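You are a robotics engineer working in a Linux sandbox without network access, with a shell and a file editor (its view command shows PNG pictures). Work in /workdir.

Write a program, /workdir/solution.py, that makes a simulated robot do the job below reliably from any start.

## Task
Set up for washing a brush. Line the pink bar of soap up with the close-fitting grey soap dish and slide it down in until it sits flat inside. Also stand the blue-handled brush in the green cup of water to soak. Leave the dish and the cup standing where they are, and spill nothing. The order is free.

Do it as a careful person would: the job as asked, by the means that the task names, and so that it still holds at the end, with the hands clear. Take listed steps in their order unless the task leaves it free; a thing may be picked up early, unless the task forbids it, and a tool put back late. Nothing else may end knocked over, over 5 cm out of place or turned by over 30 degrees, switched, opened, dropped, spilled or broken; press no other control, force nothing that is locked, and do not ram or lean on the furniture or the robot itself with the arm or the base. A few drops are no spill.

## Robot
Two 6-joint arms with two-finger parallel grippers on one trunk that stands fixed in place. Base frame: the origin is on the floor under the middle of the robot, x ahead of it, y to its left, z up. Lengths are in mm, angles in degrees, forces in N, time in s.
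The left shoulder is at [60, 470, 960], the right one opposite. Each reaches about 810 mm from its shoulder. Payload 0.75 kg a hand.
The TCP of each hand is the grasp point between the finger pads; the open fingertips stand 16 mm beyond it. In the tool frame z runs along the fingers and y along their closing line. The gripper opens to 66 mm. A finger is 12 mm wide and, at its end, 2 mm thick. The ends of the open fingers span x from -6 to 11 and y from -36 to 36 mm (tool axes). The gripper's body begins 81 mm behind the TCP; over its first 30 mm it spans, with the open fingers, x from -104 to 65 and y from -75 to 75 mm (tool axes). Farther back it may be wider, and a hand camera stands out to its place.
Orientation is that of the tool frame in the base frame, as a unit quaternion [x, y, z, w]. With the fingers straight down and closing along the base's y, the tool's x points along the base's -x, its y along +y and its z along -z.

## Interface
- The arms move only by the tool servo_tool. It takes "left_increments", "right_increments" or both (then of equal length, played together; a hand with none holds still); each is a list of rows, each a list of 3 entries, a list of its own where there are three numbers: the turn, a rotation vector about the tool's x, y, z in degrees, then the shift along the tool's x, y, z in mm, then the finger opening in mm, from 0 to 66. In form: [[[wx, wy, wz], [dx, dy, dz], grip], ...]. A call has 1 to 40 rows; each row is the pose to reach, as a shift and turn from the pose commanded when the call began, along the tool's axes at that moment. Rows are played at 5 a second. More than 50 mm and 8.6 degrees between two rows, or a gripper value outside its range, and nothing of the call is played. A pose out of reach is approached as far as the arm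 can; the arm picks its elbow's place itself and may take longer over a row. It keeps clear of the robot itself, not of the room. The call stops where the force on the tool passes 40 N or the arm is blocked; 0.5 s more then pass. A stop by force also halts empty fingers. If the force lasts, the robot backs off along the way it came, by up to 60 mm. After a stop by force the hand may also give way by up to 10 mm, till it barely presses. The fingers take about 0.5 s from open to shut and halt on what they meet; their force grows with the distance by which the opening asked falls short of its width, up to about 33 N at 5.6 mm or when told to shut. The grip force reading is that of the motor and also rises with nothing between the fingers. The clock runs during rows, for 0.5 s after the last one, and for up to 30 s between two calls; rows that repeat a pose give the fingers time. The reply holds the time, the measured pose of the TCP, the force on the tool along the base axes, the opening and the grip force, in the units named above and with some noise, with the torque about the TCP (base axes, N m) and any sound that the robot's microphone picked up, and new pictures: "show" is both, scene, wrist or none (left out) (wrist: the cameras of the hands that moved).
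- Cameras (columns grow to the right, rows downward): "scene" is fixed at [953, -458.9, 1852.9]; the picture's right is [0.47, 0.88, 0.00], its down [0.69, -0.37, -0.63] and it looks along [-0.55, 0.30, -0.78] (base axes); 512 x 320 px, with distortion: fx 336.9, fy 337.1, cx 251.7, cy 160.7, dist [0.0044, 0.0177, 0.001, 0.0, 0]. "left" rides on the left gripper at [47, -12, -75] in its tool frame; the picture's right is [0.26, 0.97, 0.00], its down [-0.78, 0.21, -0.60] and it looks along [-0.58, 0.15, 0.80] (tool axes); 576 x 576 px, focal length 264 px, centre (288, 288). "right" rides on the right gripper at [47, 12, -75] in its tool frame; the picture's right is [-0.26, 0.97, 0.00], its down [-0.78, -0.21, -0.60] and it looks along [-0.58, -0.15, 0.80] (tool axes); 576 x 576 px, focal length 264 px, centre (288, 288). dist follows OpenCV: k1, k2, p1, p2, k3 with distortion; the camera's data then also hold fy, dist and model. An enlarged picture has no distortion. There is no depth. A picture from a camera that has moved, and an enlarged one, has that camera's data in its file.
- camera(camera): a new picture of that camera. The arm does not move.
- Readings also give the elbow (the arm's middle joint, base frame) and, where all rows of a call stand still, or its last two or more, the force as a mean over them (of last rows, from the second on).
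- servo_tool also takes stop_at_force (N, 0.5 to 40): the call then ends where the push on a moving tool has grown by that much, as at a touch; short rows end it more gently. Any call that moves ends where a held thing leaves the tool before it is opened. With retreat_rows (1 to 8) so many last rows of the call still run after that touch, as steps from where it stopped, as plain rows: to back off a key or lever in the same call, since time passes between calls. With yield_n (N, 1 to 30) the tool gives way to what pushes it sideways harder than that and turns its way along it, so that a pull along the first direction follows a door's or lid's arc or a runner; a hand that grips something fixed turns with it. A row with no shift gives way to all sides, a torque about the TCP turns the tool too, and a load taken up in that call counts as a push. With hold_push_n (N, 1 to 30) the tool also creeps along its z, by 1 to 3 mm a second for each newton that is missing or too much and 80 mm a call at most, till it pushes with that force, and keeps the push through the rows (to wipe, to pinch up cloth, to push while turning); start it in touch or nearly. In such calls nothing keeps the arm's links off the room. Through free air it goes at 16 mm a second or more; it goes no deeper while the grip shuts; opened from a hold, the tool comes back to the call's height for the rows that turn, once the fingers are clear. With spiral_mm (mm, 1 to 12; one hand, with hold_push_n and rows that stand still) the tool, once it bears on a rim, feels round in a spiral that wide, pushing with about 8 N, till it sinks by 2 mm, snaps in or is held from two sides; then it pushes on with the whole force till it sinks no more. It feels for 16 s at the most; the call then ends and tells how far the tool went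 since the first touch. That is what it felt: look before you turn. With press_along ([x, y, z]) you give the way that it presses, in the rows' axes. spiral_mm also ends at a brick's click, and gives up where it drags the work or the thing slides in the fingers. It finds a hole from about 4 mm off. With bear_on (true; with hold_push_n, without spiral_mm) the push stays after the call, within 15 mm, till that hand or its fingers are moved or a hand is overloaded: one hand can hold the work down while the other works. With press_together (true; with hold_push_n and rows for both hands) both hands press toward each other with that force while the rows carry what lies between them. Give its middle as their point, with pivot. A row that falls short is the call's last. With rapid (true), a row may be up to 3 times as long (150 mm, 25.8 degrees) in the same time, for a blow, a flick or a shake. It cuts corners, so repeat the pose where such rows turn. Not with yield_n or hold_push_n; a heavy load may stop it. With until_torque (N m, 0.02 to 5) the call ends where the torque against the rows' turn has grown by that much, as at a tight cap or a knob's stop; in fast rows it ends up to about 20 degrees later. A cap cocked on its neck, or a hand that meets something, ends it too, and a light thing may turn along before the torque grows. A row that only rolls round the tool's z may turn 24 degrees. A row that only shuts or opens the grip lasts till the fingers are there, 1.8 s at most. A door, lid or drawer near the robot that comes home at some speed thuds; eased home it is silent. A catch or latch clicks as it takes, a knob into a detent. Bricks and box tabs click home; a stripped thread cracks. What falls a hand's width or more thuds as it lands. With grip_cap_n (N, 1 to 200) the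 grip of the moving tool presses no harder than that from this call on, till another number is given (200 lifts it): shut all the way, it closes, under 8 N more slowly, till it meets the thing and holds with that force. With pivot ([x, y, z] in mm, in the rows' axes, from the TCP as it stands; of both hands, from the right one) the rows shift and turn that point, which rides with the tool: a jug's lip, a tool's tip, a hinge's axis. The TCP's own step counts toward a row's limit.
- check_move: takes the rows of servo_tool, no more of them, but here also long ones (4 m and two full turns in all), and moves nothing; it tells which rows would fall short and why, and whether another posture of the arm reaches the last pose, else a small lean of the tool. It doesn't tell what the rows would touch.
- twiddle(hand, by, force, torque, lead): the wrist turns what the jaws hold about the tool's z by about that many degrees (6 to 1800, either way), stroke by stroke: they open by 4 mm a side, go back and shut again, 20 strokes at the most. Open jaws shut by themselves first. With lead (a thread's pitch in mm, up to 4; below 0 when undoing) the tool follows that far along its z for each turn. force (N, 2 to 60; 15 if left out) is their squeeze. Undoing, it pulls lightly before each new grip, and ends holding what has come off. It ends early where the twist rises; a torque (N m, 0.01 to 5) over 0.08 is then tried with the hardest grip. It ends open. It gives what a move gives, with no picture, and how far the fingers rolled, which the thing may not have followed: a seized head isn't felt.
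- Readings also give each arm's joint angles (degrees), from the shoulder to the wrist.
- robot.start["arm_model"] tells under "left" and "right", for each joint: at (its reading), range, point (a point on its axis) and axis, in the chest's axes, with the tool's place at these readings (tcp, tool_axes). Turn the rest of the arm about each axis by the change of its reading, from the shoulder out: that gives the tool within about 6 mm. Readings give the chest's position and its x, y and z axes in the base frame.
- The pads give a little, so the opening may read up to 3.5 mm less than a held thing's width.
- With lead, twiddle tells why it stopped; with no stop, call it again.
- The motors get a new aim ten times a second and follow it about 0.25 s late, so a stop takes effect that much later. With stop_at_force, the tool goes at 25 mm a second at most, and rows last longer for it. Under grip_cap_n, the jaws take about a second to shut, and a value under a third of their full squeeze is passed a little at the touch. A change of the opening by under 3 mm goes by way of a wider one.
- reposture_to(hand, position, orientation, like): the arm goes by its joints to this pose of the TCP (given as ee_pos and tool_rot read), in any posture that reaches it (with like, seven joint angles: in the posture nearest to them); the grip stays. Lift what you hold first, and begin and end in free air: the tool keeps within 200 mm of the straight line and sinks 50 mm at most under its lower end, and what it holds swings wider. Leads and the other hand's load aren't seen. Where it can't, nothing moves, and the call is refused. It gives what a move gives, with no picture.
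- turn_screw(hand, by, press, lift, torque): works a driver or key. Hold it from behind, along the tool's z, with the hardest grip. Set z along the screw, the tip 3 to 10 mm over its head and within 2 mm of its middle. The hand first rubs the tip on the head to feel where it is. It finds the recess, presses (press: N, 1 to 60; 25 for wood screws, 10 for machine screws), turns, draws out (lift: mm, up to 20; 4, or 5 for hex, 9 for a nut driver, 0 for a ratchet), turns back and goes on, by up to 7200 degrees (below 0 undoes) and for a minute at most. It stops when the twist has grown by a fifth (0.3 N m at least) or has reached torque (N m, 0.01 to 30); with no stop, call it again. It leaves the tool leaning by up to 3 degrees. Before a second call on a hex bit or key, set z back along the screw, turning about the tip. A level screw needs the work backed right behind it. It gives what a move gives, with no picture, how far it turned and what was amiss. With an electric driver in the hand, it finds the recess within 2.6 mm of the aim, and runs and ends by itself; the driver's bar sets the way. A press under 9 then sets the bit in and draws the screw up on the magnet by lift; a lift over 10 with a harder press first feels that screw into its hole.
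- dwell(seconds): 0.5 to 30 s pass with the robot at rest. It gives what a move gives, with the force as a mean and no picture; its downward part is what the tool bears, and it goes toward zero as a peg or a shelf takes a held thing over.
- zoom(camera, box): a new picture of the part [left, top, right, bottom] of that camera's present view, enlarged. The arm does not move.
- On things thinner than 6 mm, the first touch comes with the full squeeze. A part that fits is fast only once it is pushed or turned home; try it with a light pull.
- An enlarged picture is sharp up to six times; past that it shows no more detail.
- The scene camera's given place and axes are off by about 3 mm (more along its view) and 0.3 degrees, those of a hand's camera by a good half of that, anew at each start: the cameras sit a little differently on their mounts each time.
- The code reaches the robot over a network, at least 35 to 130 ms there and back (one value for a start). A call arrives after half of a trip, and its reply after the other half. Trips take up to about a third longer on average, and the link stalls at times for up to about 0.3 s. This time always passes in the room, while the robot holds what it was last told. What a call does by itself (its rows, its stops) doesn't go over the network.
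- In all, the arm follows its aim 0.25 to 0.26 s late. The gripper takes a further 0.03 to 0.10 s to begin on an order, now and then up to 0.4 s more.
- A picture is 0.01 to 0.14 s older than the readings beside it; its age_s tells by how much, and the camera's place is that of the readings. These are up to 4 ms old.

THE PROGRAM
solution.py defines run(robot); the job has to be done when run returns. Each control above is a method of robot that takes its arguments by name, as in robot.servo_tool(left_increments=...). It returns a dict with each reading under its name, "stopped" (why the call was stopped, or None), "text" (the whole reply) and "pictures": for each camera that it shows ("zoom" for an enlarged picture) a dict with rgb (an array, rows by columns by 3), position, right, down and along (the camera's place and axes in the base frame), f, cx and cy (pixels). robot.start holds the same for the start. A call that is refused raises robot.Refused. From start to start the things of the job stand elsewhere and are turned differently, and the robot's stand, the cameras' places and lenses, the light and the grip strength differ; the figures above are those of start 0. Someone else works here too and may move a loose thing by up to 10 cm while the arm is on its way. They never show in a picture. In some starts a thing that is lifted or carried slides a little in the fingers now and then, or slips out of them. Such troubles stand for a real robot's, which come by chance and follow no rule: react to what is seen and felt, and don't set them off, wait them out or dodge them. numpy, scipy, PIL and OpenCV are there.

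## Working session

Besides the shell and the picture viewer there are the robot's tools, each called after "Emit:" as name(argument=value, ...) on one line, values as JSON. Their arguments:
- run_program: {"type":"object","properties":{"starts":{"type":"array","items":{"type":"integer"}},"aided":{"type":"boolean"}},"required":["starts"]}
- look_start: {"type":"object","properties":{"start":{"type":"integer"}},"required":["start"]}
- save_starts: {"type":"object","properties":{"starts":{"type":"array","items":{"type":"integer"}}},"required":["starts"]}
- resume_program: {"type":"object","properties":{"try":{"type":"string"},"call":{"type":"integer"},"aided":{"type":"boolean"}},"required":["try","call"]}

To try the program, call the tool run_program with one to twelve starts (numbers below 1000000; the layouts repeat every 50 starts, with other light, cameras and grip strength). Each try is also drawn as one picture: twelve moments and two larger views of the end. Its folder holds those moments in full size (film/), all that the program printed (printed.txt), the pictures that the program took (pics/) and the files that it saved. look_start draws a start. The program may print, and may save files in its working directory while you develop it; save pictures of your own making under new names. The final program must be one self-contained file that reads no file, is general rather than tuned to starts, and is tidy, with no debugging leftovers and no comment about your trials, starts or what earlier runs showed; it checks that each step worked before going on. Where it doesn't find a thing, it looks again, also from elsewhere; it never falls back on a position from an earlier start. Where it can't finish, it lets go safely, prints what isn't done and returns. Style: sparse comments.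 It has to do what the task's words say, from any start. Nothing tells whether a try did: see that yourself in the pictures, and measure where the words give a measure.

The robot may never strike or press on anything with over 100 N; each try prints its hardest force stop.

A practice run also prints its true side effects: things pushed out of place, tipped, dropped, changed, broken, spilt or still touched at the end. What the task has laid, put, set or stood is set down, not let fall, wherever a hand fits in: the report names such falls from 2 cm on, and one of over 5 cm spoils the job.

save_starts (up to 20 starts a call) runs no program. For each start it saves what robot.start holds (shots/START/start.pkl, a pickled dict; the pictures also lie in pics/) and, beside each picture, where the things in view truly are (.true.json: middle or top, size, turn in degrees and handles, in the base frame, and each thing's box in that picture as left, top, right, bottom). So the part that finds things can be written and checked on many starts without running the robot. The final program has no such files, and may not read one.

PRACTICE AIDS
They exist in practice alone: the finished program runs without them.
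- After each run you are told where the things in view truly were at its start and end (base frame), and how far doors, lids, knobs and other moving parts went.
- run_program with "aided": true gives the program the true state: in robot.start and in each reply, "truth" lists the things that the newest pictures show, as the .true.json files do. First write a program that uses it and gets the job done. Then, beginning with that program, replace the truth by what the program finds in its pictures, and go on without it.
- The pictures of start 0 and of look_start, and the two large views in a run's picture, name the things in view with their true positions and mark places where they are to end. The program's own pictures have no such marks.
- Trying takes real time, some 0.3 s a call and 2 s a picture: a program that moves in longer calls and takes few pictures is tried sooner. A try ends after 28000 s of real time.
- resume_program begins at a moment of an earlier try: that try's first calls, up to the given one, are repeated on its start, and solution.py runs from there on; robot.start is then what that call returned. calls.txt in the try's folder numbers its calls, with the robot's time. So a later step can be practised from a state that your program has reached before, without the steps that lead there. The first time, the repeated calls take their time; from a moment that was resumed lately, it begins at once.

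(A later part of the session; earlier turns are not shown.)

```bash
cd /workdir && ls && cat build.sh && wc -l src/* && cat src/f_job.py
```

```text
build.sh
dev
lay.py
m0.png
m1.png
m2.png
m3.png
o.txt
o2.txt
pics
reach.py
replay.txt
runs
shots
solution.py
src
start0
tab.py
v.png
w.png
w0.png
w1.png
#!/bin/sh
cd /workdir
cat src/*.py > dev/prog.py
if [ "$1" = final ]; then cp dev/prog.py solution.py; else cat dev/prog.py dev/wrap.py > solution.py; fi
   87 src/a_geom.py
   93 src/b_view.py
  346 src/c_things.py
  101 src/d_map.py
  244 src/e_arm.py
  475 src/f_job.py
 1346 total
# ---------------------------------------------------------------- the job

DETOUR = 6.0  # the strain that justifies laying a thing down to grip it anew
SURE = 0.65  # the merit from which a thing counts as seen
TRIES = 12


def raised(T, height):
    return shift(0, 0, height) @ T


def excess(value, scale):
    return (np.maximum(value, 0) / scale) ** 2


class Job:
    def __init__(self, robot):
        self.robot = robot
        self.arms = [Arm(robot, "left"), Arm(robot, "right")]
        self.dish, self.cup = Dish(), Cup()
        self.soap, self.brush = Soap(self.dish), Brush(self.cup)
        self.things = [self.cup, self.dish, self.soap, self.brush]
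        self.scene = View(robot.start["pictures"]["scene"])
        self.map = TableMap()

    # ------------------------------------------------------------ seeing

    def enlarge(self, pixel, width, beyond):
        size = np.minimum(np.array([1, 0.625]) * max(width, 86), self.scene.size)
        corner = np.clip(pixel - size / 2, 0, self.scene.size - size)
        box = np.r_[corner, corner + size].round().astype(int).tolist()
        view = View(self.robot.zoom(camera="scene", box=box)["pictures"]["zoom"])
        for arm in self.arms:
            arm.hide_in(view, beyond)
        return view

    def zoom(self, point, width=400):
        return self.enlarge(self.scene.project(point), width / self.scene.mm_per_pixel(point), point)

    def sweep(self):
        """Enlarged pictures of the whole work area; they also go into the map."""
        middle = np.array([480, 0, TABLE])
        width = max(440 / self.scene.mm_per_pixel(middle), 86)
        stride = np.array([0.88, 0.53]) * width
        uv = self.scene.project(np.array(list(product(range(250, 760, 25), range(-550, 560, 25), [TABLE]))))
        uv = uv[self.scene.shows(uv) & (sample(self.scene.table, uv) > 0)]
        counts = np.ceil(np.ptp(uv, axis=0) / stride)
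        first = (uv.min(0) + uv.max(0) - counts * stride) / 2
        cells, numbers = np.unique((uv - first) // stride, axis=0, return_counts=True)
        views = [self.enlarge(first + (cell + 0.5) * stride, width, middle) for cell in cells[numbers > 6]]
        for view in views:
            self.map.add(view)
        return views

    def hand_view(self, arm):
        """The hand's picture, and whether it told where the hand truly is."""
        view = arm.picture()
        true = self.map.locate(view, arm.pose, arm.mount)
        if true is not None:
            arm.adjust_to(true)
        view.pose = arm.pose @ arm.mount
        return view, true is not None

    def may_lean(self, thing):
        return any(other.distance(carry(thing.pose, thing.points)).min() < 20 for other in self.others(thing))

    def others(self, *left_out):
        carried = [arm.load for arm in self.arms]
        return [thing for thing in self.things if thing.pose is not None and thing not in [*left_out, *carried]]

    def mask_cup(self, thing, view):
        """The cup is tall enough to hide the things on the table."""
        if thing is not self.cup and self.cup.pose is not None:
            view.hide(carry(self.cup.pose, self.cup.upper_part))
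        return view

    def confirm(self, thing, point):
        """Look closely round the point for the thing."""
        for _ in range(2):
            view = self.mask_cup(thing, self.zoom(point))
            for arm in self.arms:
                if arm.load:
                    view.hide(carry(arm.pose @ inv(arm.grasp), arm.load.hull))
            found = thing.detect(view)
            if thing.pose is not None and thing.holder is None:
                found.append(thing.judge(view, thing.pose))
            merit, T = best_of(found)
            if merit < 0.3 or norm(thing.middle(T) - point) < 35:
                break
            point = thing.middle(T)
        if merit > SURE:
            thing.pose = T
        return merit > SURE

    def spot(self, thing, views):
        found = [item for view in views for item in thing.detect(self.mask_cup(thing, view))]
        found.sort(key=lambda item: -item[0])
        return any(self.confirm(thing, thing.middle(T)) for merit, T in found[:4] if merit > 0.2)

    def search(self, thing):
        """Look for the thing with the cameras of the free hands."""
        for arm in self.arms:
            if arm.load is None:
                for y in (330, 80):
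                    self.travel(arm, shift(390, y * arm.side, 1110) @ turn("y", 195))
                    view, located = self.hand_view(arm)
                    merit, T = best_of(thing.detect(self.mask_cup(thing, view)))
                    if merit > (SURE if located else 0.5):
                        thing.pose = T
                        self.park(arm)
                        return True
                self.park(arm)
        return False

    def find(self, thing, views=()):
        found = (thing.pose is not None and self.confirm(thing, thing.middle(thing.pose))
                 or self.spot(thing, views) or self.spot(thing, self.sweep()) or self.search(thing))
        if not found:
            thing.pose = None
        return found

    def find_in_holder(self, thing, views=()):
        view = self.zoom(thing.holder.middle(thing.holder.pose))
        T = thing.pose_in_holder([view, *views])
        if T is not None:
            thing.pose = T
        out_of_sight = view.shows(view.project(carry(thing.holder.pose, thing.holder.core))).mean() < 0.4
        return T is not None or out_of_sight and thing.pose is not None and thing.is_home()

    # ------------------------------------------------------------ planning

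    def clearance(self, arm, q, gap, obstacles, carried=None):
        """The least distance of the arm, and of what it carries, from the table and the obstacles."""
        tool = arm.frames(q)[2]
        tips = np.vstack([finger(gap, -1), finger(gap, 1)] + ([] if carried is None else [carried]))
        parts = [(carry(tool, tips), -6), (carry(tool, BODY), 3), (arm.links(q), 45)]
        least = np.inf
        for points, radius in parts:
            walls = np.minimum(790 - points[..., 0], 680 - np.abs(points[..., 1]))
            floor = points[..., 2] - TABLE + (28 if radius < 0 else 0)
            distances = [walls, floor] + [thing.distance(points) for thing in obstacles]
            least = np.minimum(least, np.min(distances, axis=(0, -1)) - radius)
        return least

    def strain(self, arm, poses, thing, left_out, rise):
        """How awkward it is to come down to each tool pose."""
        flat = poses.reshape(-1, 4, 4)
        total = np.zeros(len(flat))
        for share in (0, 0.33, 0.67, 1):
            usable = np.isfinite(total)
            q, lean = arm.solve(raised(flat[usable], share * rise))
            lean = lean / (1 + 2 * share)
            slack = arm.slack(q)[:, [0, 1, 3, 4, 5]].min(1)
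            room = np.full(len(q), -1.0)
            fits = (lean < 16) & (slack > 3)
            room[fits] = self.clearance(arm, q[fits], thing.opening, self.others(thing, *left_out))
            cost = (excess(lean, 3.5) + excess(60 - q[:, 2], 15) + excess(20 - slack, 10)
                    + excess(30 - room, 11) + excess(8 - room, 1.5))
            total[usable] = np.maximum(total[usable], np.where(room > 0, cost, np.inf))
        return total.reshape(poses.shape[:-2])

    def home_strain(self, arm, thing, grasps):
        left_out = [self.dish] if thing is self.soap else []
        return self.strain(arm, thing.homes()[:, None] @ grasps, thing, left_out, thing.stages[0]) + thing.home_strain

    def rests(self, thing):
        """Poses on the bare table where the thing can be laid."""
        places = np.array(list(product(range(280, 600, 35), range(-420, 421, 40), [TABLE + thing.rest])))
        poses = (shift(places)[:, None] @ turn("z", np.arange(0, 360, 20))).reshape(-1, 4, 4)
        points = carry(poses, thing.hull)
        room = np.min([self.map.room(points) + 12] + [other.distance(points) for other in self.others(thing)],
                      axis=(0, -1))
        return poses[room > min(35, np.percentile(room, 95))]

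    def onward(self, thing, rests):
        """The least strain of taking the thing home from each of the rests."""
        grasps, own_strain = thing.grasps[SPOTS == 0], thing.grasp_strain[SPOTS == 0]
        return np.min([self.strain(arm, rests[:, None] @ grasps, thing, [], 60)
                       + own_strain + self.home_strain(arm, thing, grasps).min(0) for arm in self.arms], axis=(0, 2))

    def easiest(self, thing, cost):
        """The arm and the number of the pose with the least cost."""
        if np.isinf(cost.min()):
            thing.blocked += 1
            raise Setback("it cannot be reached")
        a, g = np.unravel_index(cost.argmin(), cost.shape)
        return self.arms[a], g

    def choose_grasp(self, thing):
        poses = thing.pose @ thing.grasps
        taking = np.array([self.strain(arm, poses, thing, [], 70) for arm in self.arms])
        if thing is self.soap:
            taking = np.minimum(taking, [self.strain(arm, poses, thing, [self.dish], 70) + 40 for arm in self.arms])
        taking += thing.grasp_strain
        cost = taking + [self.home_strain(arm, thing, thing.grasps).min(0) for arm in self.arms]
        if cost.min() > taking.min() + DETOUR:
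            rests = self.rests(thing)
            onward = self.onward(thing, rests)[:, None] + DETOUR
            for arm, direct, first in zip(self.arms, cost, taking):
                usable = first < taking.min() + DETOUR
                laying = self.strain(arm, rests[:, None] @ thing.grasps[usable], thing, [], 60)
                direct[usable] = np.minimum(direct[usable], first[usable] + (laying + onward).min(0))
        arm, g = self.easiest(thing, cost)
        return arm, thing.grasps[g]

    def choose_rest(self, arm, thing, onward=True):
        rests = self.rests(thing)
        cost = self.strain(arm, rests @ arm.grasp, thing, [], 60)
        cost += norm(rests[:, :3, 3] - arm.pose[:3, 3], axis=1) / 400
        if onward:
            cost += self.onward(thing, rests)
        return rests[cost.argmin()], cost.min()

    # ------------------------------------------------------------ moving

    def travel(self, arm, T):
        """Go to the pose T by the lowest way that keeps clear of everything."""
        goal = arm.joints_for(T)
        carried = carry(inv(arm.grasp), arm.load.hull) if arm.load else None
        best, most = None, -np.inf
        for rise, drop in sorted(product((0, 25, 60, 110, 170, 240), (0, 25, 60, 110, 170)), key=sum):
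            path = arm.path(goal, rise, drop)
            room = self.clearance(arm, path, arm.gap, self.others(), carried)
            spare = min(room.min() - min(room[0], room[-1], 35), room[20:-20].min() - (20 if arm.load else 35))
            if spare > most:
                best, most = path, spare
            if spare > -2:
                break
        arm.follow(best)
        arm.settle(goal, 5, 2)

    def back_off(self, arm):
        """Rise out of the work, opening the fingers if they hold nothing."""
        if arm.load is None and arm.grip == 0:
            arm.set_grip(min(arm.gap + 14, 66))
        lowest = carry(arm.pose @ inv(arm.grasp), arm.load.hull)[:, 2].min() if arm.load else arm.pose[2, 3] - 16
        height = (115 if arm.load is self.brush else 42) + TABLE - lowest
        if height > 5:
            arm.move(raised(arm.pose, height), tries=0)

    def park(self, arm):
        if np.abs(arm.readings - PARKED).max() > 5:
            if arm.pose[2, 3] < 1100 or abs(arm.q[3]) > 30:
                self.travel(arm, arm.frames(PARKED)[2])
            arm.reposture(PARKED)
        if arm.grip != 66:
            arm.set_grip(66)

    def descend(self, arm, sight, stages, within):
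        """Come down in stages, looking and correcting at each; `sight` tells the pose to reach."""
        goal = sight()
        for height in stages:
            for _ in range(3):
                arm.move(raised(goal, height))
                goal = sight()
                if norm(arm.miss(raised(goal, height))[:2]) < within:
                    break
        return goal

    # ------------------------------------------------------------ handling

    def track(self, thing, views, leeway, firm):
        views = [self.mask_cup(thing, view) for view in views]
        for reach in (10, 28):
            T, support, visible = thing.fit(views, thing.pose, leeway, reach)
            if visible < 0.2:
                return
            if support > firm:
                thing.pose = T
                return
        raise Setback(f"the {thing.name} is not where it was")

    def look_at(self, arm, thing):
        wrist, located = self.hand_view(arm)
        views = [wrist, self.zoom(thing.middle(thing.pose))] if located else [wrist]
        if self.may_lean(thing):
            self.track(thing, views, LOOSE, 0.5)
            thing.pose = thing.with_roll(wrist, thing.pose)
        else:
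            thing.pose = shift(*thing.pose[:2, 3], TABLE + thing.rest) @ turn("z", heading(thing.pose[:3, 0]))
            self.track(thing, views, LYING if located else LOOSE * [0.3, 0.3, 1, 1, 1, 1], thing.firm)
        if max(thing.merit(view, thing.pose) for view in views) < 0.1:
            raise Setback("it looks different from close by")

    def approach(self, thing):
        arm, grasp = self.choose_grasp(thing)
        self.park(self.arms[arm is self.arms[0]])
        if arm.grip != thing.opening:
            arm.set_grip(thing.opening)
        self.travel(arm, raised(thing.pose @ grasp, 85))
        return arm, grasp

    def pick(self, thing):
        def sight():
            self.look_at(arm, thing)
            return thing.pose @ grasp

        arm, grasp = self.approach(thing)
        crowded = self.may_lean(thing)
        if crowded:
            self.look_at(arm, thing)
            arm, grasp = self.approach(thing)
        goal = self.descend(arm, sight, (thing.rest + 18,), 2.5)
        arm.move(goal, step=8, tries=1)
        if norm(arm.miss(sight())) > thing.play:
            raise Setback("the fingers did not get round it")
        arm.set_grip(0)
        if not thing.widths[0] < arm.gap < thing.widths[1] + (0 if crowded else 5):
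            raise Setback("the fingers missed it or caught something else too")
        arm.load, arm.grasp = thing, inv(thing.pose) @ arm.pose
        arm.move(raised(arm.pose, TABLE + thing.rest + 42 - min(thing.pose[2, 3], TABLE + 40)), tries=0)
        return arm

    def look_at_load(self, arm):
        """Measure how the load sits in the fingers; returns views in which it is masked."""
        thing = arm.load
        wrist, located = self.hand_view(arm)
        guess = arm.pose @ inv(arm.grasp)
        scene = self.zoom(guess[:3, 3] + guess[:3, 0] * (thing is self.brush) * 90, 520)
        views = [wrist] if thing is self.soap else [scene] + [wrist] * located
        T, support, visible = thing.fit(views, guess, GRIPPED, 16)
        if support > 0.35:
            arm.grasp = inv(thing.with_roll(wrist, T)) @ arm.pose
        thing.pose = arm.pose @ inv(arm.grasp)
        for view in (wrist, scene):
            view.hide(carry(thing.pose, thing.points))
        return [scene, wrist] if located else views

    def release(self, arm, goal):
        """Fingers that part widely inside the dish can jam in it, so see that the load has stayed behind."""
        thing, held = arm.load, arm.gap
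        for parting in thing.partings:
            arm.move(goal, step=5, tries=1)
            thing.pose, arm.load = arm.pose @ inv(arm.grasp), None
            arm.set_grip(held + parting)
            closing = arm.pose[:3, 1]
            away = -arm.pose[:3, 2] if abs(thing.pose[2, 0]) > 0.7 else UP - closing * closing[2]
            arm.move(shift(68 * away) @ arm.pose, tries=0)
            wrist, located = self.hand_view(arm)
            if thing.fit([wrist], arm.pose @ inv(arm.grasp), GRIPPED)[1] < 0.6:
                break
        return [wrist] * located

    def lay_down(self, arm, rest):
        def sight():
            self.look_at_load(arm)
            return rest @ arm.grasp

        self.travel(arm, raised(rest @ arm.grasp, 42))
        self.release(arm, self.descend(arm, sight, (15,), 8))

    def place(self, arm):
        thing = arm.load
        self.look_at_load(arm)
        self.confirm(thing.holder, thing.holder.middle(thing.holder.pose))
        cost = self.home_strain(arm, thing, arm.grasp[None])[:, 0]
        if cost.min() > DETOUR:
            rest, other_cost = self.choose_rest(arm, thing)
            if other_cost + DETOUR < cost.min():
                return self.lay_down(arm, rest)
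        if np.isinf(cost.min()):
            raise Setback(f"the {thing.holder.name} cannot be reached")

        def sight():
            self.track(thing.holder, self.look_at_load(arm), LYING, thing.holder.firm)
            return thing.homes()[cost.argmin()] @ arm.grasp

        self.travel(arm, raised(thing.homes()[cost.argmin()] @ arm.grasp, thing.stages[0]))
        goal = self.descend(arm, sight, thing.stages[1:], 2 if thing is self.soap else 5)
        self.find_in_holder(thing, self.release(arm, goal))

    def tip_flat(self, soap):
        """The bar can come to rest on its rounded edge; a touch on its higher side tips it flat."""
        cost = np.array([self.strain(arm, soap.touches(), soap, [self.dish], 60) for arm in self.arms])
        arm, g = self.easiest(soap, cost + soap.grasp_strain[SPOTS == 0])

        def sight():
            self.look_at(arm, soap)
            return soap.touches()[g]

        self.travel(arm, raised(soap.touches()[g], 60))
        goal = self.descend(arm, sight, (15,), 2)
        if not soap.is_home():
            arm.set_grip(0)
            arm.move(goal, step=3, tries=1)
            arm.move(raised(arm.pose, 30), step=4, tries=0)

    def rake(self, soap):
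        """Push the bar away from the dish, so that the fingers can get round it."""
        strokes = soap.strokes()
        cost = [self.strain(arm, strokes[:, [0, -1]], soap, [self.dish], 60).max(1) for arm in self.arms]
        arm, g = self.easiest(soap, cost + excess(angle(strokes[:, 0, :3, 2], -UP), 15))

        def sight():
            self.hand_view(arm)
            return strokes[g, 0]

        self.travel(arm, raised(strokes[g, 0], 70))
        self.descend(arm, sight, (40,), 4)
        arm.set_grip(0)
        arm.move(strokes[g, 0], step=8)
        arm.follow([arm.joints_for(T) for T in strokes[g]], step=4)

    def attempt(self, thing):
        if thing.pose is None or thing.holder.pose is None:
            thing.tries += 3
            raise Setback(f"it or the {thing.holder.name} is not to be seen")
        if thing is self.soap and thing.tries % 3:
            if thing.is_inside():
                return self.tip_flat(thing)
            if thing.is_against():
                return self.rake(thing)
        arm = self.pick(thing)
        for _ in range(2):
            try:
                return self.place(arm)
            except Setback as setback:
                if arm.load is None:
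                    raise
                print(f"Coming in afresh with the {thing.name}: {setback}.")
                self.back_off(arm)
                if not self.find(thing.holder):
                    raise
        self.place(arm)

    def clear(self, arm):
        """Lay down what the hand holds and take the hand out of the way."""
        for _ in range(4):
            try:
                self.back_off(arm)
                if arm.load:
                    self.lay_down(arm, self.choose_rest(arm, arm.load, onward=False)[0])
                return self.park(arm)
            except Setback as setback:
                print(f"The {arm.name} hand is not clear yet: {setback}.")

    def survey(self):
        """Find everything; returns the things that are not home yet."""
        views = []
        if not self.map.weight.any():
            views = self.sweep()
            for arm in self.arms:
                self.hand_view(arm)
        for holder in (self.cup, self.dish):
            self.find(holder, views)
        left = []
        for thing in (self.soap, self.brush):
            if thing.holder.pose is None or not self.find_in_holder(thing):
                self.find(thing, views)
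                left.append(thing)
            elif not thing.is_home():
                left.append(thing)
        return left

    def work(self):
        while True:
            for arm in self.arms:
                self.clear(arm)
            left = self.survey()
            thing = min(left, key=lambda thing: (thing.tries // 8, thing.blocked), default=None)
            if thing is None or thing.tries >= TRIES or any(arm.load for arm in self.arms):
                return left
            thing.tries += 1
            try:
                self.attempt(thing)
            except Setback as setback:
                print(f"Setback with the {thing.name}: {setback}.")


def run(robot):
    left = Job(robot).work()
    for thing in left:
        print(f"Not done: the {thing.name} is not in the {thing.holder.name}.")
    if not left:
        print("Done: the soap lies in the dish and the brush stands in the cup.")
```

```bash
cd /workdir && cat src/a_geom.py src/b_view.py src/e_arm.py
```

```text
"""Lay the bar of soap in its dish and stand the blue brush in the cup of water.

Enlarged scene pictures give a map of the paint marks on the table. Matching a hand's
picture to that map tells where the hand truly is; fitting outlines tells where the things are.
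Lengths are in mm, angles in degrees, poses are 4 x 4 matrices in the base frame.
"""
from functools import cached_property
from itertools import product

import cv2
import numpy as np
from scipy.spatial.transform import Rotation

TABLE = 860.0
UP = np.array([0.0, 0.0, 1.0])
norm, inv = np.linalg.norm, np.linalg.inv


class Setback(Exception):
    """A step did not work and has to be tried afresh."""


# ---------------------------------------------------------------- geometry

def turn(axis, degrees):
    a = np.radians(degrees)
    i, j = {"x": (1, 2), "y": (2, 0), "z": (0, 1)}[axis]
    T = np.broadcast_to(np.eye(4), np.shape(a) + (4, 4)).copy()
    T[..., i, i] = T[..., j, j] = np.cos(a)
    T[..., j, i], T[..., i, j] = np.sin(a), -np.sin(a)
    return T


def shift(*xyz):
    p = np.asarray(xyz[0] if len(xyz) == 1 else xyz, float)
    T = np.broadcast_to(np.eye(4), p.shape[:-1] + (4, 4)).copy()
    T[..., :3, 3] = p
    return T


def carry(T, points):
    return points @ np.swapaxes(T[..., :3, :3], -1, -2) + T[..., None, :3, 3]


def nudge(T, change):
    """Turn T about its own origin by change[:3] and shift it by change[3:], in base axes."""
    change = np.asarray(change, float)
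    turned = Rotation.from_rotvec(change[..., :3].reshape(-1, 3), degrees=True).as_matrix()
    out = shift(T[..., :3, 3] + change[..., 3:])
    out[..., :3, :3] = turned.reshape(change.shape[:-1] + (3, 3)) @ T[..., :3, :3]
    return out


def change_between(A, B):
    turned = Rotation.from_matrix(B[:3, :3] @ A[:3, :3].T).as_rotvec(degrees=True)
    return np.r_[turned, B[:3, 3] - A[:3, 3]]


def angle(a, b):
    cos = (a * b).sum(-1) / (norm(a, axis=-1) * norm(b, axis=-1))
    return np.degrees(np.arccos(np.clip(cos, -1, 1)))


def heading(v):
    return np.degrees(np.arctan2(v[..., 1], v[..., 0]))


def rounded_box(a, b, radius, z):
    t = (np.arange(48) + 0.5) * np.pi / 24
    return np.column_stack([(a - radius) * np.sign(np.cos(t)) + radius * np.cos(t),
                            (b - radius) * np.sign(np.sin(t)) + radius * np.sin(t), 0 * t + z])


def robust_fit(misses, leeway, start=None, scale=1.5):
    """Parameters, zero give or take `leeway`, that make the misses small, and how sure they are."""
    y = np.zeros(len(leeway)) if start is None else start / np.maximum(leeway, 1e-9)
    for _ in range(5):
        x = y * leeway
        r = misses(x)
        J = np.column_stack([(misses(x + step) - r) * 100 * give if give else 0 * r
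                             for step, give in zip(np.eye(len(x)) / 100, leeway)])
        weighted = J.T / (1 + (r / scale) ** 2)
        spread = inv(weighted @ J + np.eye(len(x)))
        y = spread @ weighted @ (J @ y - r)
    return y * leeway, np.sqrt(np.diag(spread)) * leeway


# ---------------------------------------------------------------- pictures

def blur(image, sigma):
    return cv2.GaussianBlur(image, (0, 0), sigma)


def sample(image, uv):
    uv = np.clip(uv, -10, 1e4).astype(np.float32)
    if uv.ndim == 2:
        return sample(image, uv[None])[0]
    return cv2.remap(image, uv[..., 0], uv[..., 1], cv2.INTER_LINEAR, borderValue=0)


def morph(mask, operation, size):
    disc = cv2.getStructuringElement(cv2.MORPH_ELLIPSE, (size, size))
    return cv2.morphologyEx(mask.astype(np.uint8), operation, disc)


def peak_offset(before, at, after):
    return np.clip(0.5 * (before - after) / np.minimum(before - 2 * at + after, -1e-9), -1, 1)


class View:
    """A picture with its camera's pose; `hidden` marks the pixels that the hand covers."""

    def __init__(self, picture):
        self.rgb = picture["rgb"].astype(np.float32)
        self.pose = shift(picture["position"])
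        axes = np.column_stack([picture["right"], picture["down"], picture["along"]])
        self.pose[:3, :3] = Rotation.from_matrix(axes).as_matrix()
        self.focal = np.array([picture["f"], picture.get("fy", picture["f"])])
        self.centre = np.array([picture["cx"], picture["cy"]]) - 0.5
        self.dist = picture.get("dist")
        self.size = np.array(self.rgb.shape[1::-1])
        self.hidden = np.zeros(self.rgb.shape[:2], np.uint8)

    def project(self, points):
        d = (points - self.pose[:3, 3]) @ self.pose[:3, :3]
        x, y = np.moveaxis(d[..., :2] / np.maximum(d[..., 2:], 1.0), -1, 0)
        if self.dist is not None:
            k1, k2, p1, p2, k3 = self.dist
            r = np.minimum(x * x + y * y, 2)
            gain = 1 + r * (k1 + r * (k2 + r * k3))
            x, y = (x * gain + 2 * p1 * x * y + p2 * (r + 2 * x * x),
                    y * gain + 2 * p2 * x * y + p1 * (r + 2 * y * y))
        return np.stack([x, y], -1) * self.focal + self.centre

    def on_plane(self, uv, z):
        n = (np.asarray(uv, float) - self.centre) / self.focal
        if self.dist is not None:
            n = cv2.undistortPoints(n.reshape(-1, 1, 2), np.eye(3), np.array(self.dist, float)).reshape(n.shape)
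        d = np.concatenate([n, np.ones_like(n[..., :1])], -1) @ self.pose[:3, :3].T
        return self.pose[:3, 3] + d * (z - self.pose[2, 3]) / np.minimum(d[..., 2:], -1e-3)

    def mm_per_pixel(self, points):
        return np.maximum((points - self.pose[:3, 3]) @ self.pose[:3, 2], 1.0) / self.focal[0]

    def shows(self, uv):
        inside = ((uv > 2) & (uv < self.size - 3)).all(-1)
        return inside & (sample(self.hidden, uv) == 0)

    def fill(self, points):
        mask = np.zeros_like(self.hidden)
        hull = cv2.convexHull(np.clip(self.project(points), -3000, 3000).round().astype(np.int32))
        return cv2.fillConvexPoly(mask, hull, 1)

    def hide(self, points):
        self.hidden |= morph(self.fill(points), cv2.MORPH_DILATE, 7)

    @cached_property
    def tone(self):
        """Red, green and blue as shares of the white table's."""
        pixels = self.rgb.reshape(-1, 3)[::7]
        level = pixels.min(1)
        white = np.median(pixels[level >= 0.8 * np.percentile(level, 97)], 0)
        return cv2.split((blur(self.rgb, 0.8) + 2) / (white + 2))

    def tone_at(self, uv):
        return [sample(channel, uv) for channel in self.tone]

    @cached_property
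    def table(self):
        """The pixels within the table's outline."""
        bright = morph(np.minimum.reduce(self.tone) > 0.7, cv2.MORPH_OPEN, 5)
        count, labels, stats, _ = cv2.connectedComponentsWithStats(bright)
        mask = np.zeros_like(bright)
        if count > 1:
            areas = np.r_[0, stats[1:, cv2.CC_STAT_AREA]]
            points = cv2.findNonZero((areas > 0.1 * areas.max())[labels].astype(np.uint8))
            cv2.fillConvexPoly(mask, cv2.convexHull(points), 1)
        return mask


# ---------------------------------------------------------------- arms

UPPER_ARM, FOREARM, HAND = np.array([59.55, 0, 300]), np.array([0, 0, 300.0]), 199.7
JOINT_LIMITS = np.array([[-110, -80, 25, -165, 12, -172], [110, 68, 165, 165, 123, 172]])
PARKED = np.array([0, -19.8, 90.7, 0, 109.1, 0])
RAIL = np.array([*product((-20, 22), np.linspace(-75, 75, 9), (-81, -97, -113)), *product((-20, 22), (-35, 35), [-135])])
BRACKET = np.array([[x, y, z] for x, z in ((-104, -93), (-83, -101), (-62, -110), (-118, -122), (-30, -120), (-85, -138))
                    for y in (-23, 0, 23)])
CAMERA = np.array(list(product((44, 64), (-22, 22), (-73, -92))))
BODY = np.vstack([RAIL, BRACKET, CAMERA])
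# The open fingers' edges as the camera sees them, projected on the plane of the tips.
NEAR_FINGER = np.array([[4.4, 46.4], [8.9, 33], [-1.4, 33], [-19.4, 39.1]])
FAR_FINGER = np.array([[4.3, 51.4], [8.9, 33], [-1.4, 33], [-20.7, 46.1]])


def finger(gap, side):
    sections = (16, 5.2, 2), (4, 7.6, 7), (-9, 10.2, 12.5), (-29, 14.2, 22), (-48, 21, 38), (-78, 20, 40)
    return np.array([[3 + s * half, side * (gap / 2 + t * thick), z]
                     for z, half, thick in sections for s in (-1, 1) for t in (0, 1)])


class Arm:
    """`readings` and `aim` are joint angles as read and commanded; with `offsets` they become the true ones, `q`."""

    def __init__(self, robot, name):
        self.robot, self.name = robot, name
        self.side = 1 if name == "left" else -1
        self.signs = np.array([-1, 1, 1, -1, 1, -1]) if name == "left" else np.ones(6)
        self.offsets, self.displacement, self.drift = np.zeros(6), np.zeros(3), np.zeros((2, 6))
        self.grip, self.load, self.grasp = 66.0, None, None
        self.reach = 580.0
        self.read(robot.start)
        self.aim = self.readings - self.lag(self.q).mean(0)
        self.mount = self.calibrate(View(robot.start["pictures"][name]))

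    def read(self, reply):
        self.readings = np.array(reply[self.name + "_joint angles"])[[0, 1, 3, 4, 5, 6]] * self.signs
        self.gap = reply[self.name + "_finger_gap"]

    @property
    def q(self):
        return self.readings + self.offsets

    @property
    def shoulder(self):
        return self.displacement + [60, 470 * self.side, 960]

    @property
    def pose(self):
        return self.frames(self.q)[2]

    def frames(self, q):
        q = np.moveaxis(q, -1, 0)
        elbow = shift(self.shoulder) @ turn("z", q[0]) @ turn("y", q[1]) @ shift(UPPER_ARM)
        wrist = elbow @ turn("y", q[2]) @ shift(FOREARM)
        return elbow, wrist, wrist @ turn("z", q[3]) @ turn("y", q[4]) @ turn("z", q[5]) @ shift(0, 0, HAND)

    def adjust_to(self, true):
        """Explain the tool's true pose by offsets of the joints and of the shoulder's place in the map."""
        def misses(x):
            return 20 * change_between(shift(x[6:]) @ self.frames(self.q + x[:6])[2], true)

        x = robust_fit(misses, np.array([0.6, 0.6, 0.8, 2, 2, 2, 5, 5, 2]), scale=1e3)[0]
        self.offsets, self.displacement = self.offsets + x[:6], self.displacement + x[6:]

    def slack(self, q):
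        """How far each joint is from its limits."""
        return np.minimum(q - self.offsets - JOINT_LIMITS[0], JOINT_LIMITS[1] + self.offsets - q)

    def bend_to(self, points, link):
        """The first three joint angles that bring the end of `link`, fixed to the forearm, to the points."""
        def pitch(v):
            return np.degrees(np.arctan2(v[..., 0], v[..., 2]))

        p = points - self.shoulder
        out = np.sqrt(np.maximum(p[..., 0] ** 2 + p[..., 1] ** 2 - link[..., 1] ** 2, 1))
        a, b = norm(UPPER_ARM), np.hypot(link[..., 0], link[..., 2])
        bend = np.degrees(np.arccos(np.clip((out ** 2 + p[..., 2] ** 2 - a * a - b * b) / (2 * a * b), -1, 1)))
        elbow = np.maximum(bend + pitch(UPPER_ARM) - pitch(link), 31)
        end = UPPER_ARM + (turn("y", elbow)[..., :3, :3] @ link[..., None])[..., 0]
        return np.stack([heading(p) - np.degrees(np.arctan2(link[..., 1], out)),
                         np.degrees(np.arctan2(out, p[..., 2])) - pitch(end), elbow], -1)

    def solve(self, T):
        """Joint angles for tool poses, and how far the tool has to lean about its pads to reach them."""
        pads, length = T @ shift(0, 0, 10), HAND + 10
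        out, z = pads[..., :3, 3] - self.shoulder, pads[..., :3, 2]
        far = norm(out, axis=-1)
        cos = (far * far + length * length - self.reach ** 2) / (2 * far * length)
        lean = np.maximum(angle(out, z) - np.degrees(np.arccos(np.clip(cos, -1, 1))), 0)
        axis = np.cross(z, out)
        axis *= (lean / (norm(axis, axis=-1) + 1e-9))[..., None]
        lift = np.minimum(lean, 16)[..., None] * 0.4 * UP
        wrist = nudge(pads, np.concatenate([axis, lift], -1)) @ shift(0, 0, -length)
        q = self.bend_to(wrist[..., :3, 3], FOREARM)
        M = turn("y", -q[..., 1] - q[..., 2]) @ turn("z", -q[..., 0]) @ wrist
        rest = np.stack([np.arctan2(M[..., 1, 2], M[..., 0, 2]), np.arccos(np.clip(M[..., 2, 2], -1, 1)),
                         np.arctan2(M[..., 2, 1], -M[..., 2, 0])], -1)
        return np.concatenate([q, np.degrees(rest)], -1), np.where(cos < 1, lean, 90)

    def joints_for(self, T):
        q, lean = self.solve(T)
        if lean > 35 or self.slack(q).min() < 0:
            raise Setback("a pose is out of reach")
        return q

    def miss(self, T):
        """How far the fingers are from where they would be at the pose T."""
        return (self.frames(self.joints_for(T))[2] - self.pose)[:3] @ [3, 0, 10, 1]

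    def path(self, goal, rise=0.0, drop=0.0):
        """Joint angles along a way that rises, runs straight while the wrist turns, and drops to the goal."""
        a, b = self.frames(np.array([self.q, goal]))[2][:, :3, 3]
        t = np.linspace(0, 1, 61)[:, None]
        points = np.vstack([a + rise * UP * t[:-1:3], (a + rise * UP) * (1 - t) + (b + drop * UP) * t,
                            b + drop * UP * (1 - t[3::3])])
        wrist = self.q[3:] + np.r_[np.zeros(20), t[:, 0], np.ones(20)][:, None] * (goal - self.q)[3:]
        link = FOREARM + (turn("z", wrist[:, 0]) @ turn("y", wrist[:, 1]))[:, :3, 2] * HAND
        return np.hstack([self.bend_to(points, link), wrist])

    def lag(self, q):
        """Where friction and weight leave the joints, against their aim, after turning down and up."""
        _, wrist, tool = (norm(T[:2, 3] - self.shoulder[:2]) for T in self.frames(q))
        return self.drift + [[0.15, 0.4 + 0.003 * wrist + 0.0017 * tool, 0.95, 0.27, 0.27, 0.27],
                             [-0.15, 0.2, -0.15, -0.27, -0.27, -0.27]]

    def send(self, aims):
        base = inv(self.frames(self.aim)[2])
        steps = [change_between(np.eye(4), base @ T) for T in self.frames(aims)[2]]
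        rows = [[step[:3].tolist(), step[3:].tolist(), float(self.grip)] for step in steps]
        self.command(self.robot.servo_tool, aims[-1], **{self.name + "_increments": rows}, show="none")

    def command(self, control, aim, **arguments):
        try:
            reply = control(**arguments)
        except self.robot.Refused as refusal:
            raise Setback(f"a move was refused ({refusal})")
        self.read(reply)
        self.aim = aim
        if reply["stopped"]:
            self.drift[:] = 0
            self.aim = self.readings - self.lag(self.q).mean(0)
            if self.q[2] < 56:  # the straighter the elbow, the more the joints' friction reads as a force
                self.reach = max(self.reach - 7, 560)
        if self.load and self.gap < self.load.widths[0]:
            self.load = None
            raise Setback("it slipped out")
        if reply["stopped"]:
            raise Setback(f"the arm stopped ({reply['stopped']})")

    def follow(self, path, step=25.0):
        """Run along joint angles, leading each joint by its lag."""
        aims, at, way = [self.aim], self.q, np.zeros(6, int)
        for q in path:
            moving = np.abs(q - at) > 0.06
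            way = np.where(moving, q > at, way)
            at = np.where(moving, q, at)
            aims.append(np.where(moving, q - self.offsets - self.lag(q)[way, range(6)], aims[-1]))
        aims, moved = np.array(aims), at != self.q
        poses = self.frames(aims)[2]
        strides = np.array([change_between(A, B) for A, B in zip(poses, poses[1:])])
        run = np.r_[0, np.cumsum(np.maximum(norm(strides[:, :3], axis=1) / 6.5, norm(strides[:, 3:], axis=1) / step))]
        marks = np.linspace(0, run[-1], int(run[-1]) + 2)
        last = marks[-1] - marks[-2]
        marks = np.r_[marks[1:-1], run[-1] - last * np.array([0.4, 0.1, 0, 0])]
        rows = np.column_stack([np.interp(marks, run, column) for column in aims.T])
        for part in np.array_split(rows, len(rows) // 25 + 1):
            self.send(part)
        surprise = self.readings - self.aim - self.lag(self.q)[way, range(6)]
        self.drift[way, range(6)] += 0.7 * np.clip(surprise, -0.8, 0.8) * moved

    def settle(self, goal, within, tries):
        for _ in range(tries):
            miss = change_between(self.pose, self.frames(goal)[2])
            if max(norm(miss[:3]), norm(miss[3:])) < within:
                break
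            self.follow(self.path(goal))

    def move(self, T, step=12.0, tries=2):
        """Go straight to the pose T nearby."""
        goal = self.joints_for(T)
        if np.abs(goal - self.q).max() > 60:
            raise Setback("the wrist would have to flip")
        self.follow(self.path(goal), step)
        self.settle(goal, 1.6, tries)

    def set_grip(self, grip):
        self.grip = grip
        self.send(np.tile(self.aim, (5, 1)))

    def reposture(self, aim):
        """Go by the joints, after which the aim is known exactly."""
        T = self.frames(aim)[2]
        self.drift[:] = 0
        self.command(self.robot.reposture_to, aim, hand=self.name, position=(T[:3, 3] - self.displacement).tolist(),
                     orientation=Rotation.from_matrix(T[:3, :3]).as_quat().tolist(),
                     like=np.insert(aim * self.signs, 2, 0).tolist())

    def links(self, q):
        """Points on the axis of the wrist and the forearm."""
        elbow, wrist, tool = self.frames(q)
        forearm = np.linspace(wrist[..., :3, 3], elbow[..., :3, 3], 6, axis=-2)
        return np.concatenate([carry(tool, np.array([[0, 0, -160.0]])), forearm], -2)

    def hide_in(self, view, beyond):
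        """Mark the parts of this arm that lie in front of the point `beyond`."""
        cube = np.array(list(product((-32, 32), repeat=3)))
        links = self.links(self.q)[:, None] + cube
        parts = [carry(self.pose, part) for part in (finger(self.gap, -1), finger(self.gap, 1), RAIL, BRACKET, CAMERA)]
        for part in parts + [np.vstack(links[:2]), np.vstack(links[1:])]:
            if view.mm_per_pixel(part.mean(0)) < view.mm_per_pixel(beyond):
                view.hide(part)

    def picture(self):
        view = View(self.robot.camera(camera=self.name)["pictures"][self.name])
        view.pose = self.pose @ self.mount
        for side in (-1, 1):
            for part in (finger(self.gap, side)[:16], finger(self.gap, side)[12:]):
                view.hide(carry(self.pose, part))
        return view

    def calibrate(self, view):
        """The camera's pose on the hand, from the open fingertips in its picture."""
        view.pose = inv(self.pose) @ view.pose
        view.pose[:3, 3] = 47.1, -12.5 * self.side, -75.9
        points, normals = [], []
        for corners, side in ((NEAR_FINGER, -self.side), (FAR_FINGER, self.side)):
            corners = np.column_stack([corners * [1, side], np.full(4, 15.5)])
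            uv = view.project(corners)
            for k in range(3):
                normal = (uv[k + 1] - uv[k])[::-1] * [1, -1]
                points += list(np.linspace(corners[k], corners[k + 1], 12)[2:-2])
                normals += [normal / norm(normal) * np.sign(normal @ (uv[k] - uv.mean(0)))] * 8
        points, normals = np.array(points), np.array(normals)

        def misses(x):
            return ((view.project(points - x) - edges) * normals).sum(1)

        x = np.zeros(3)
        for reach in (14, 4):
            edges = find_edges(-view.tone[1], view.project(points - x), normals, reach)[0]
            x = robust_fit(misses, np.ones(3), x, scale=reach / 4)[0]
        agreeing = (np.abs(misses(x)) < 1.5).mean()
        return shift(x) @ view.pose if agreeing > 0.7 and norm(x) < 9 else view.pose
```

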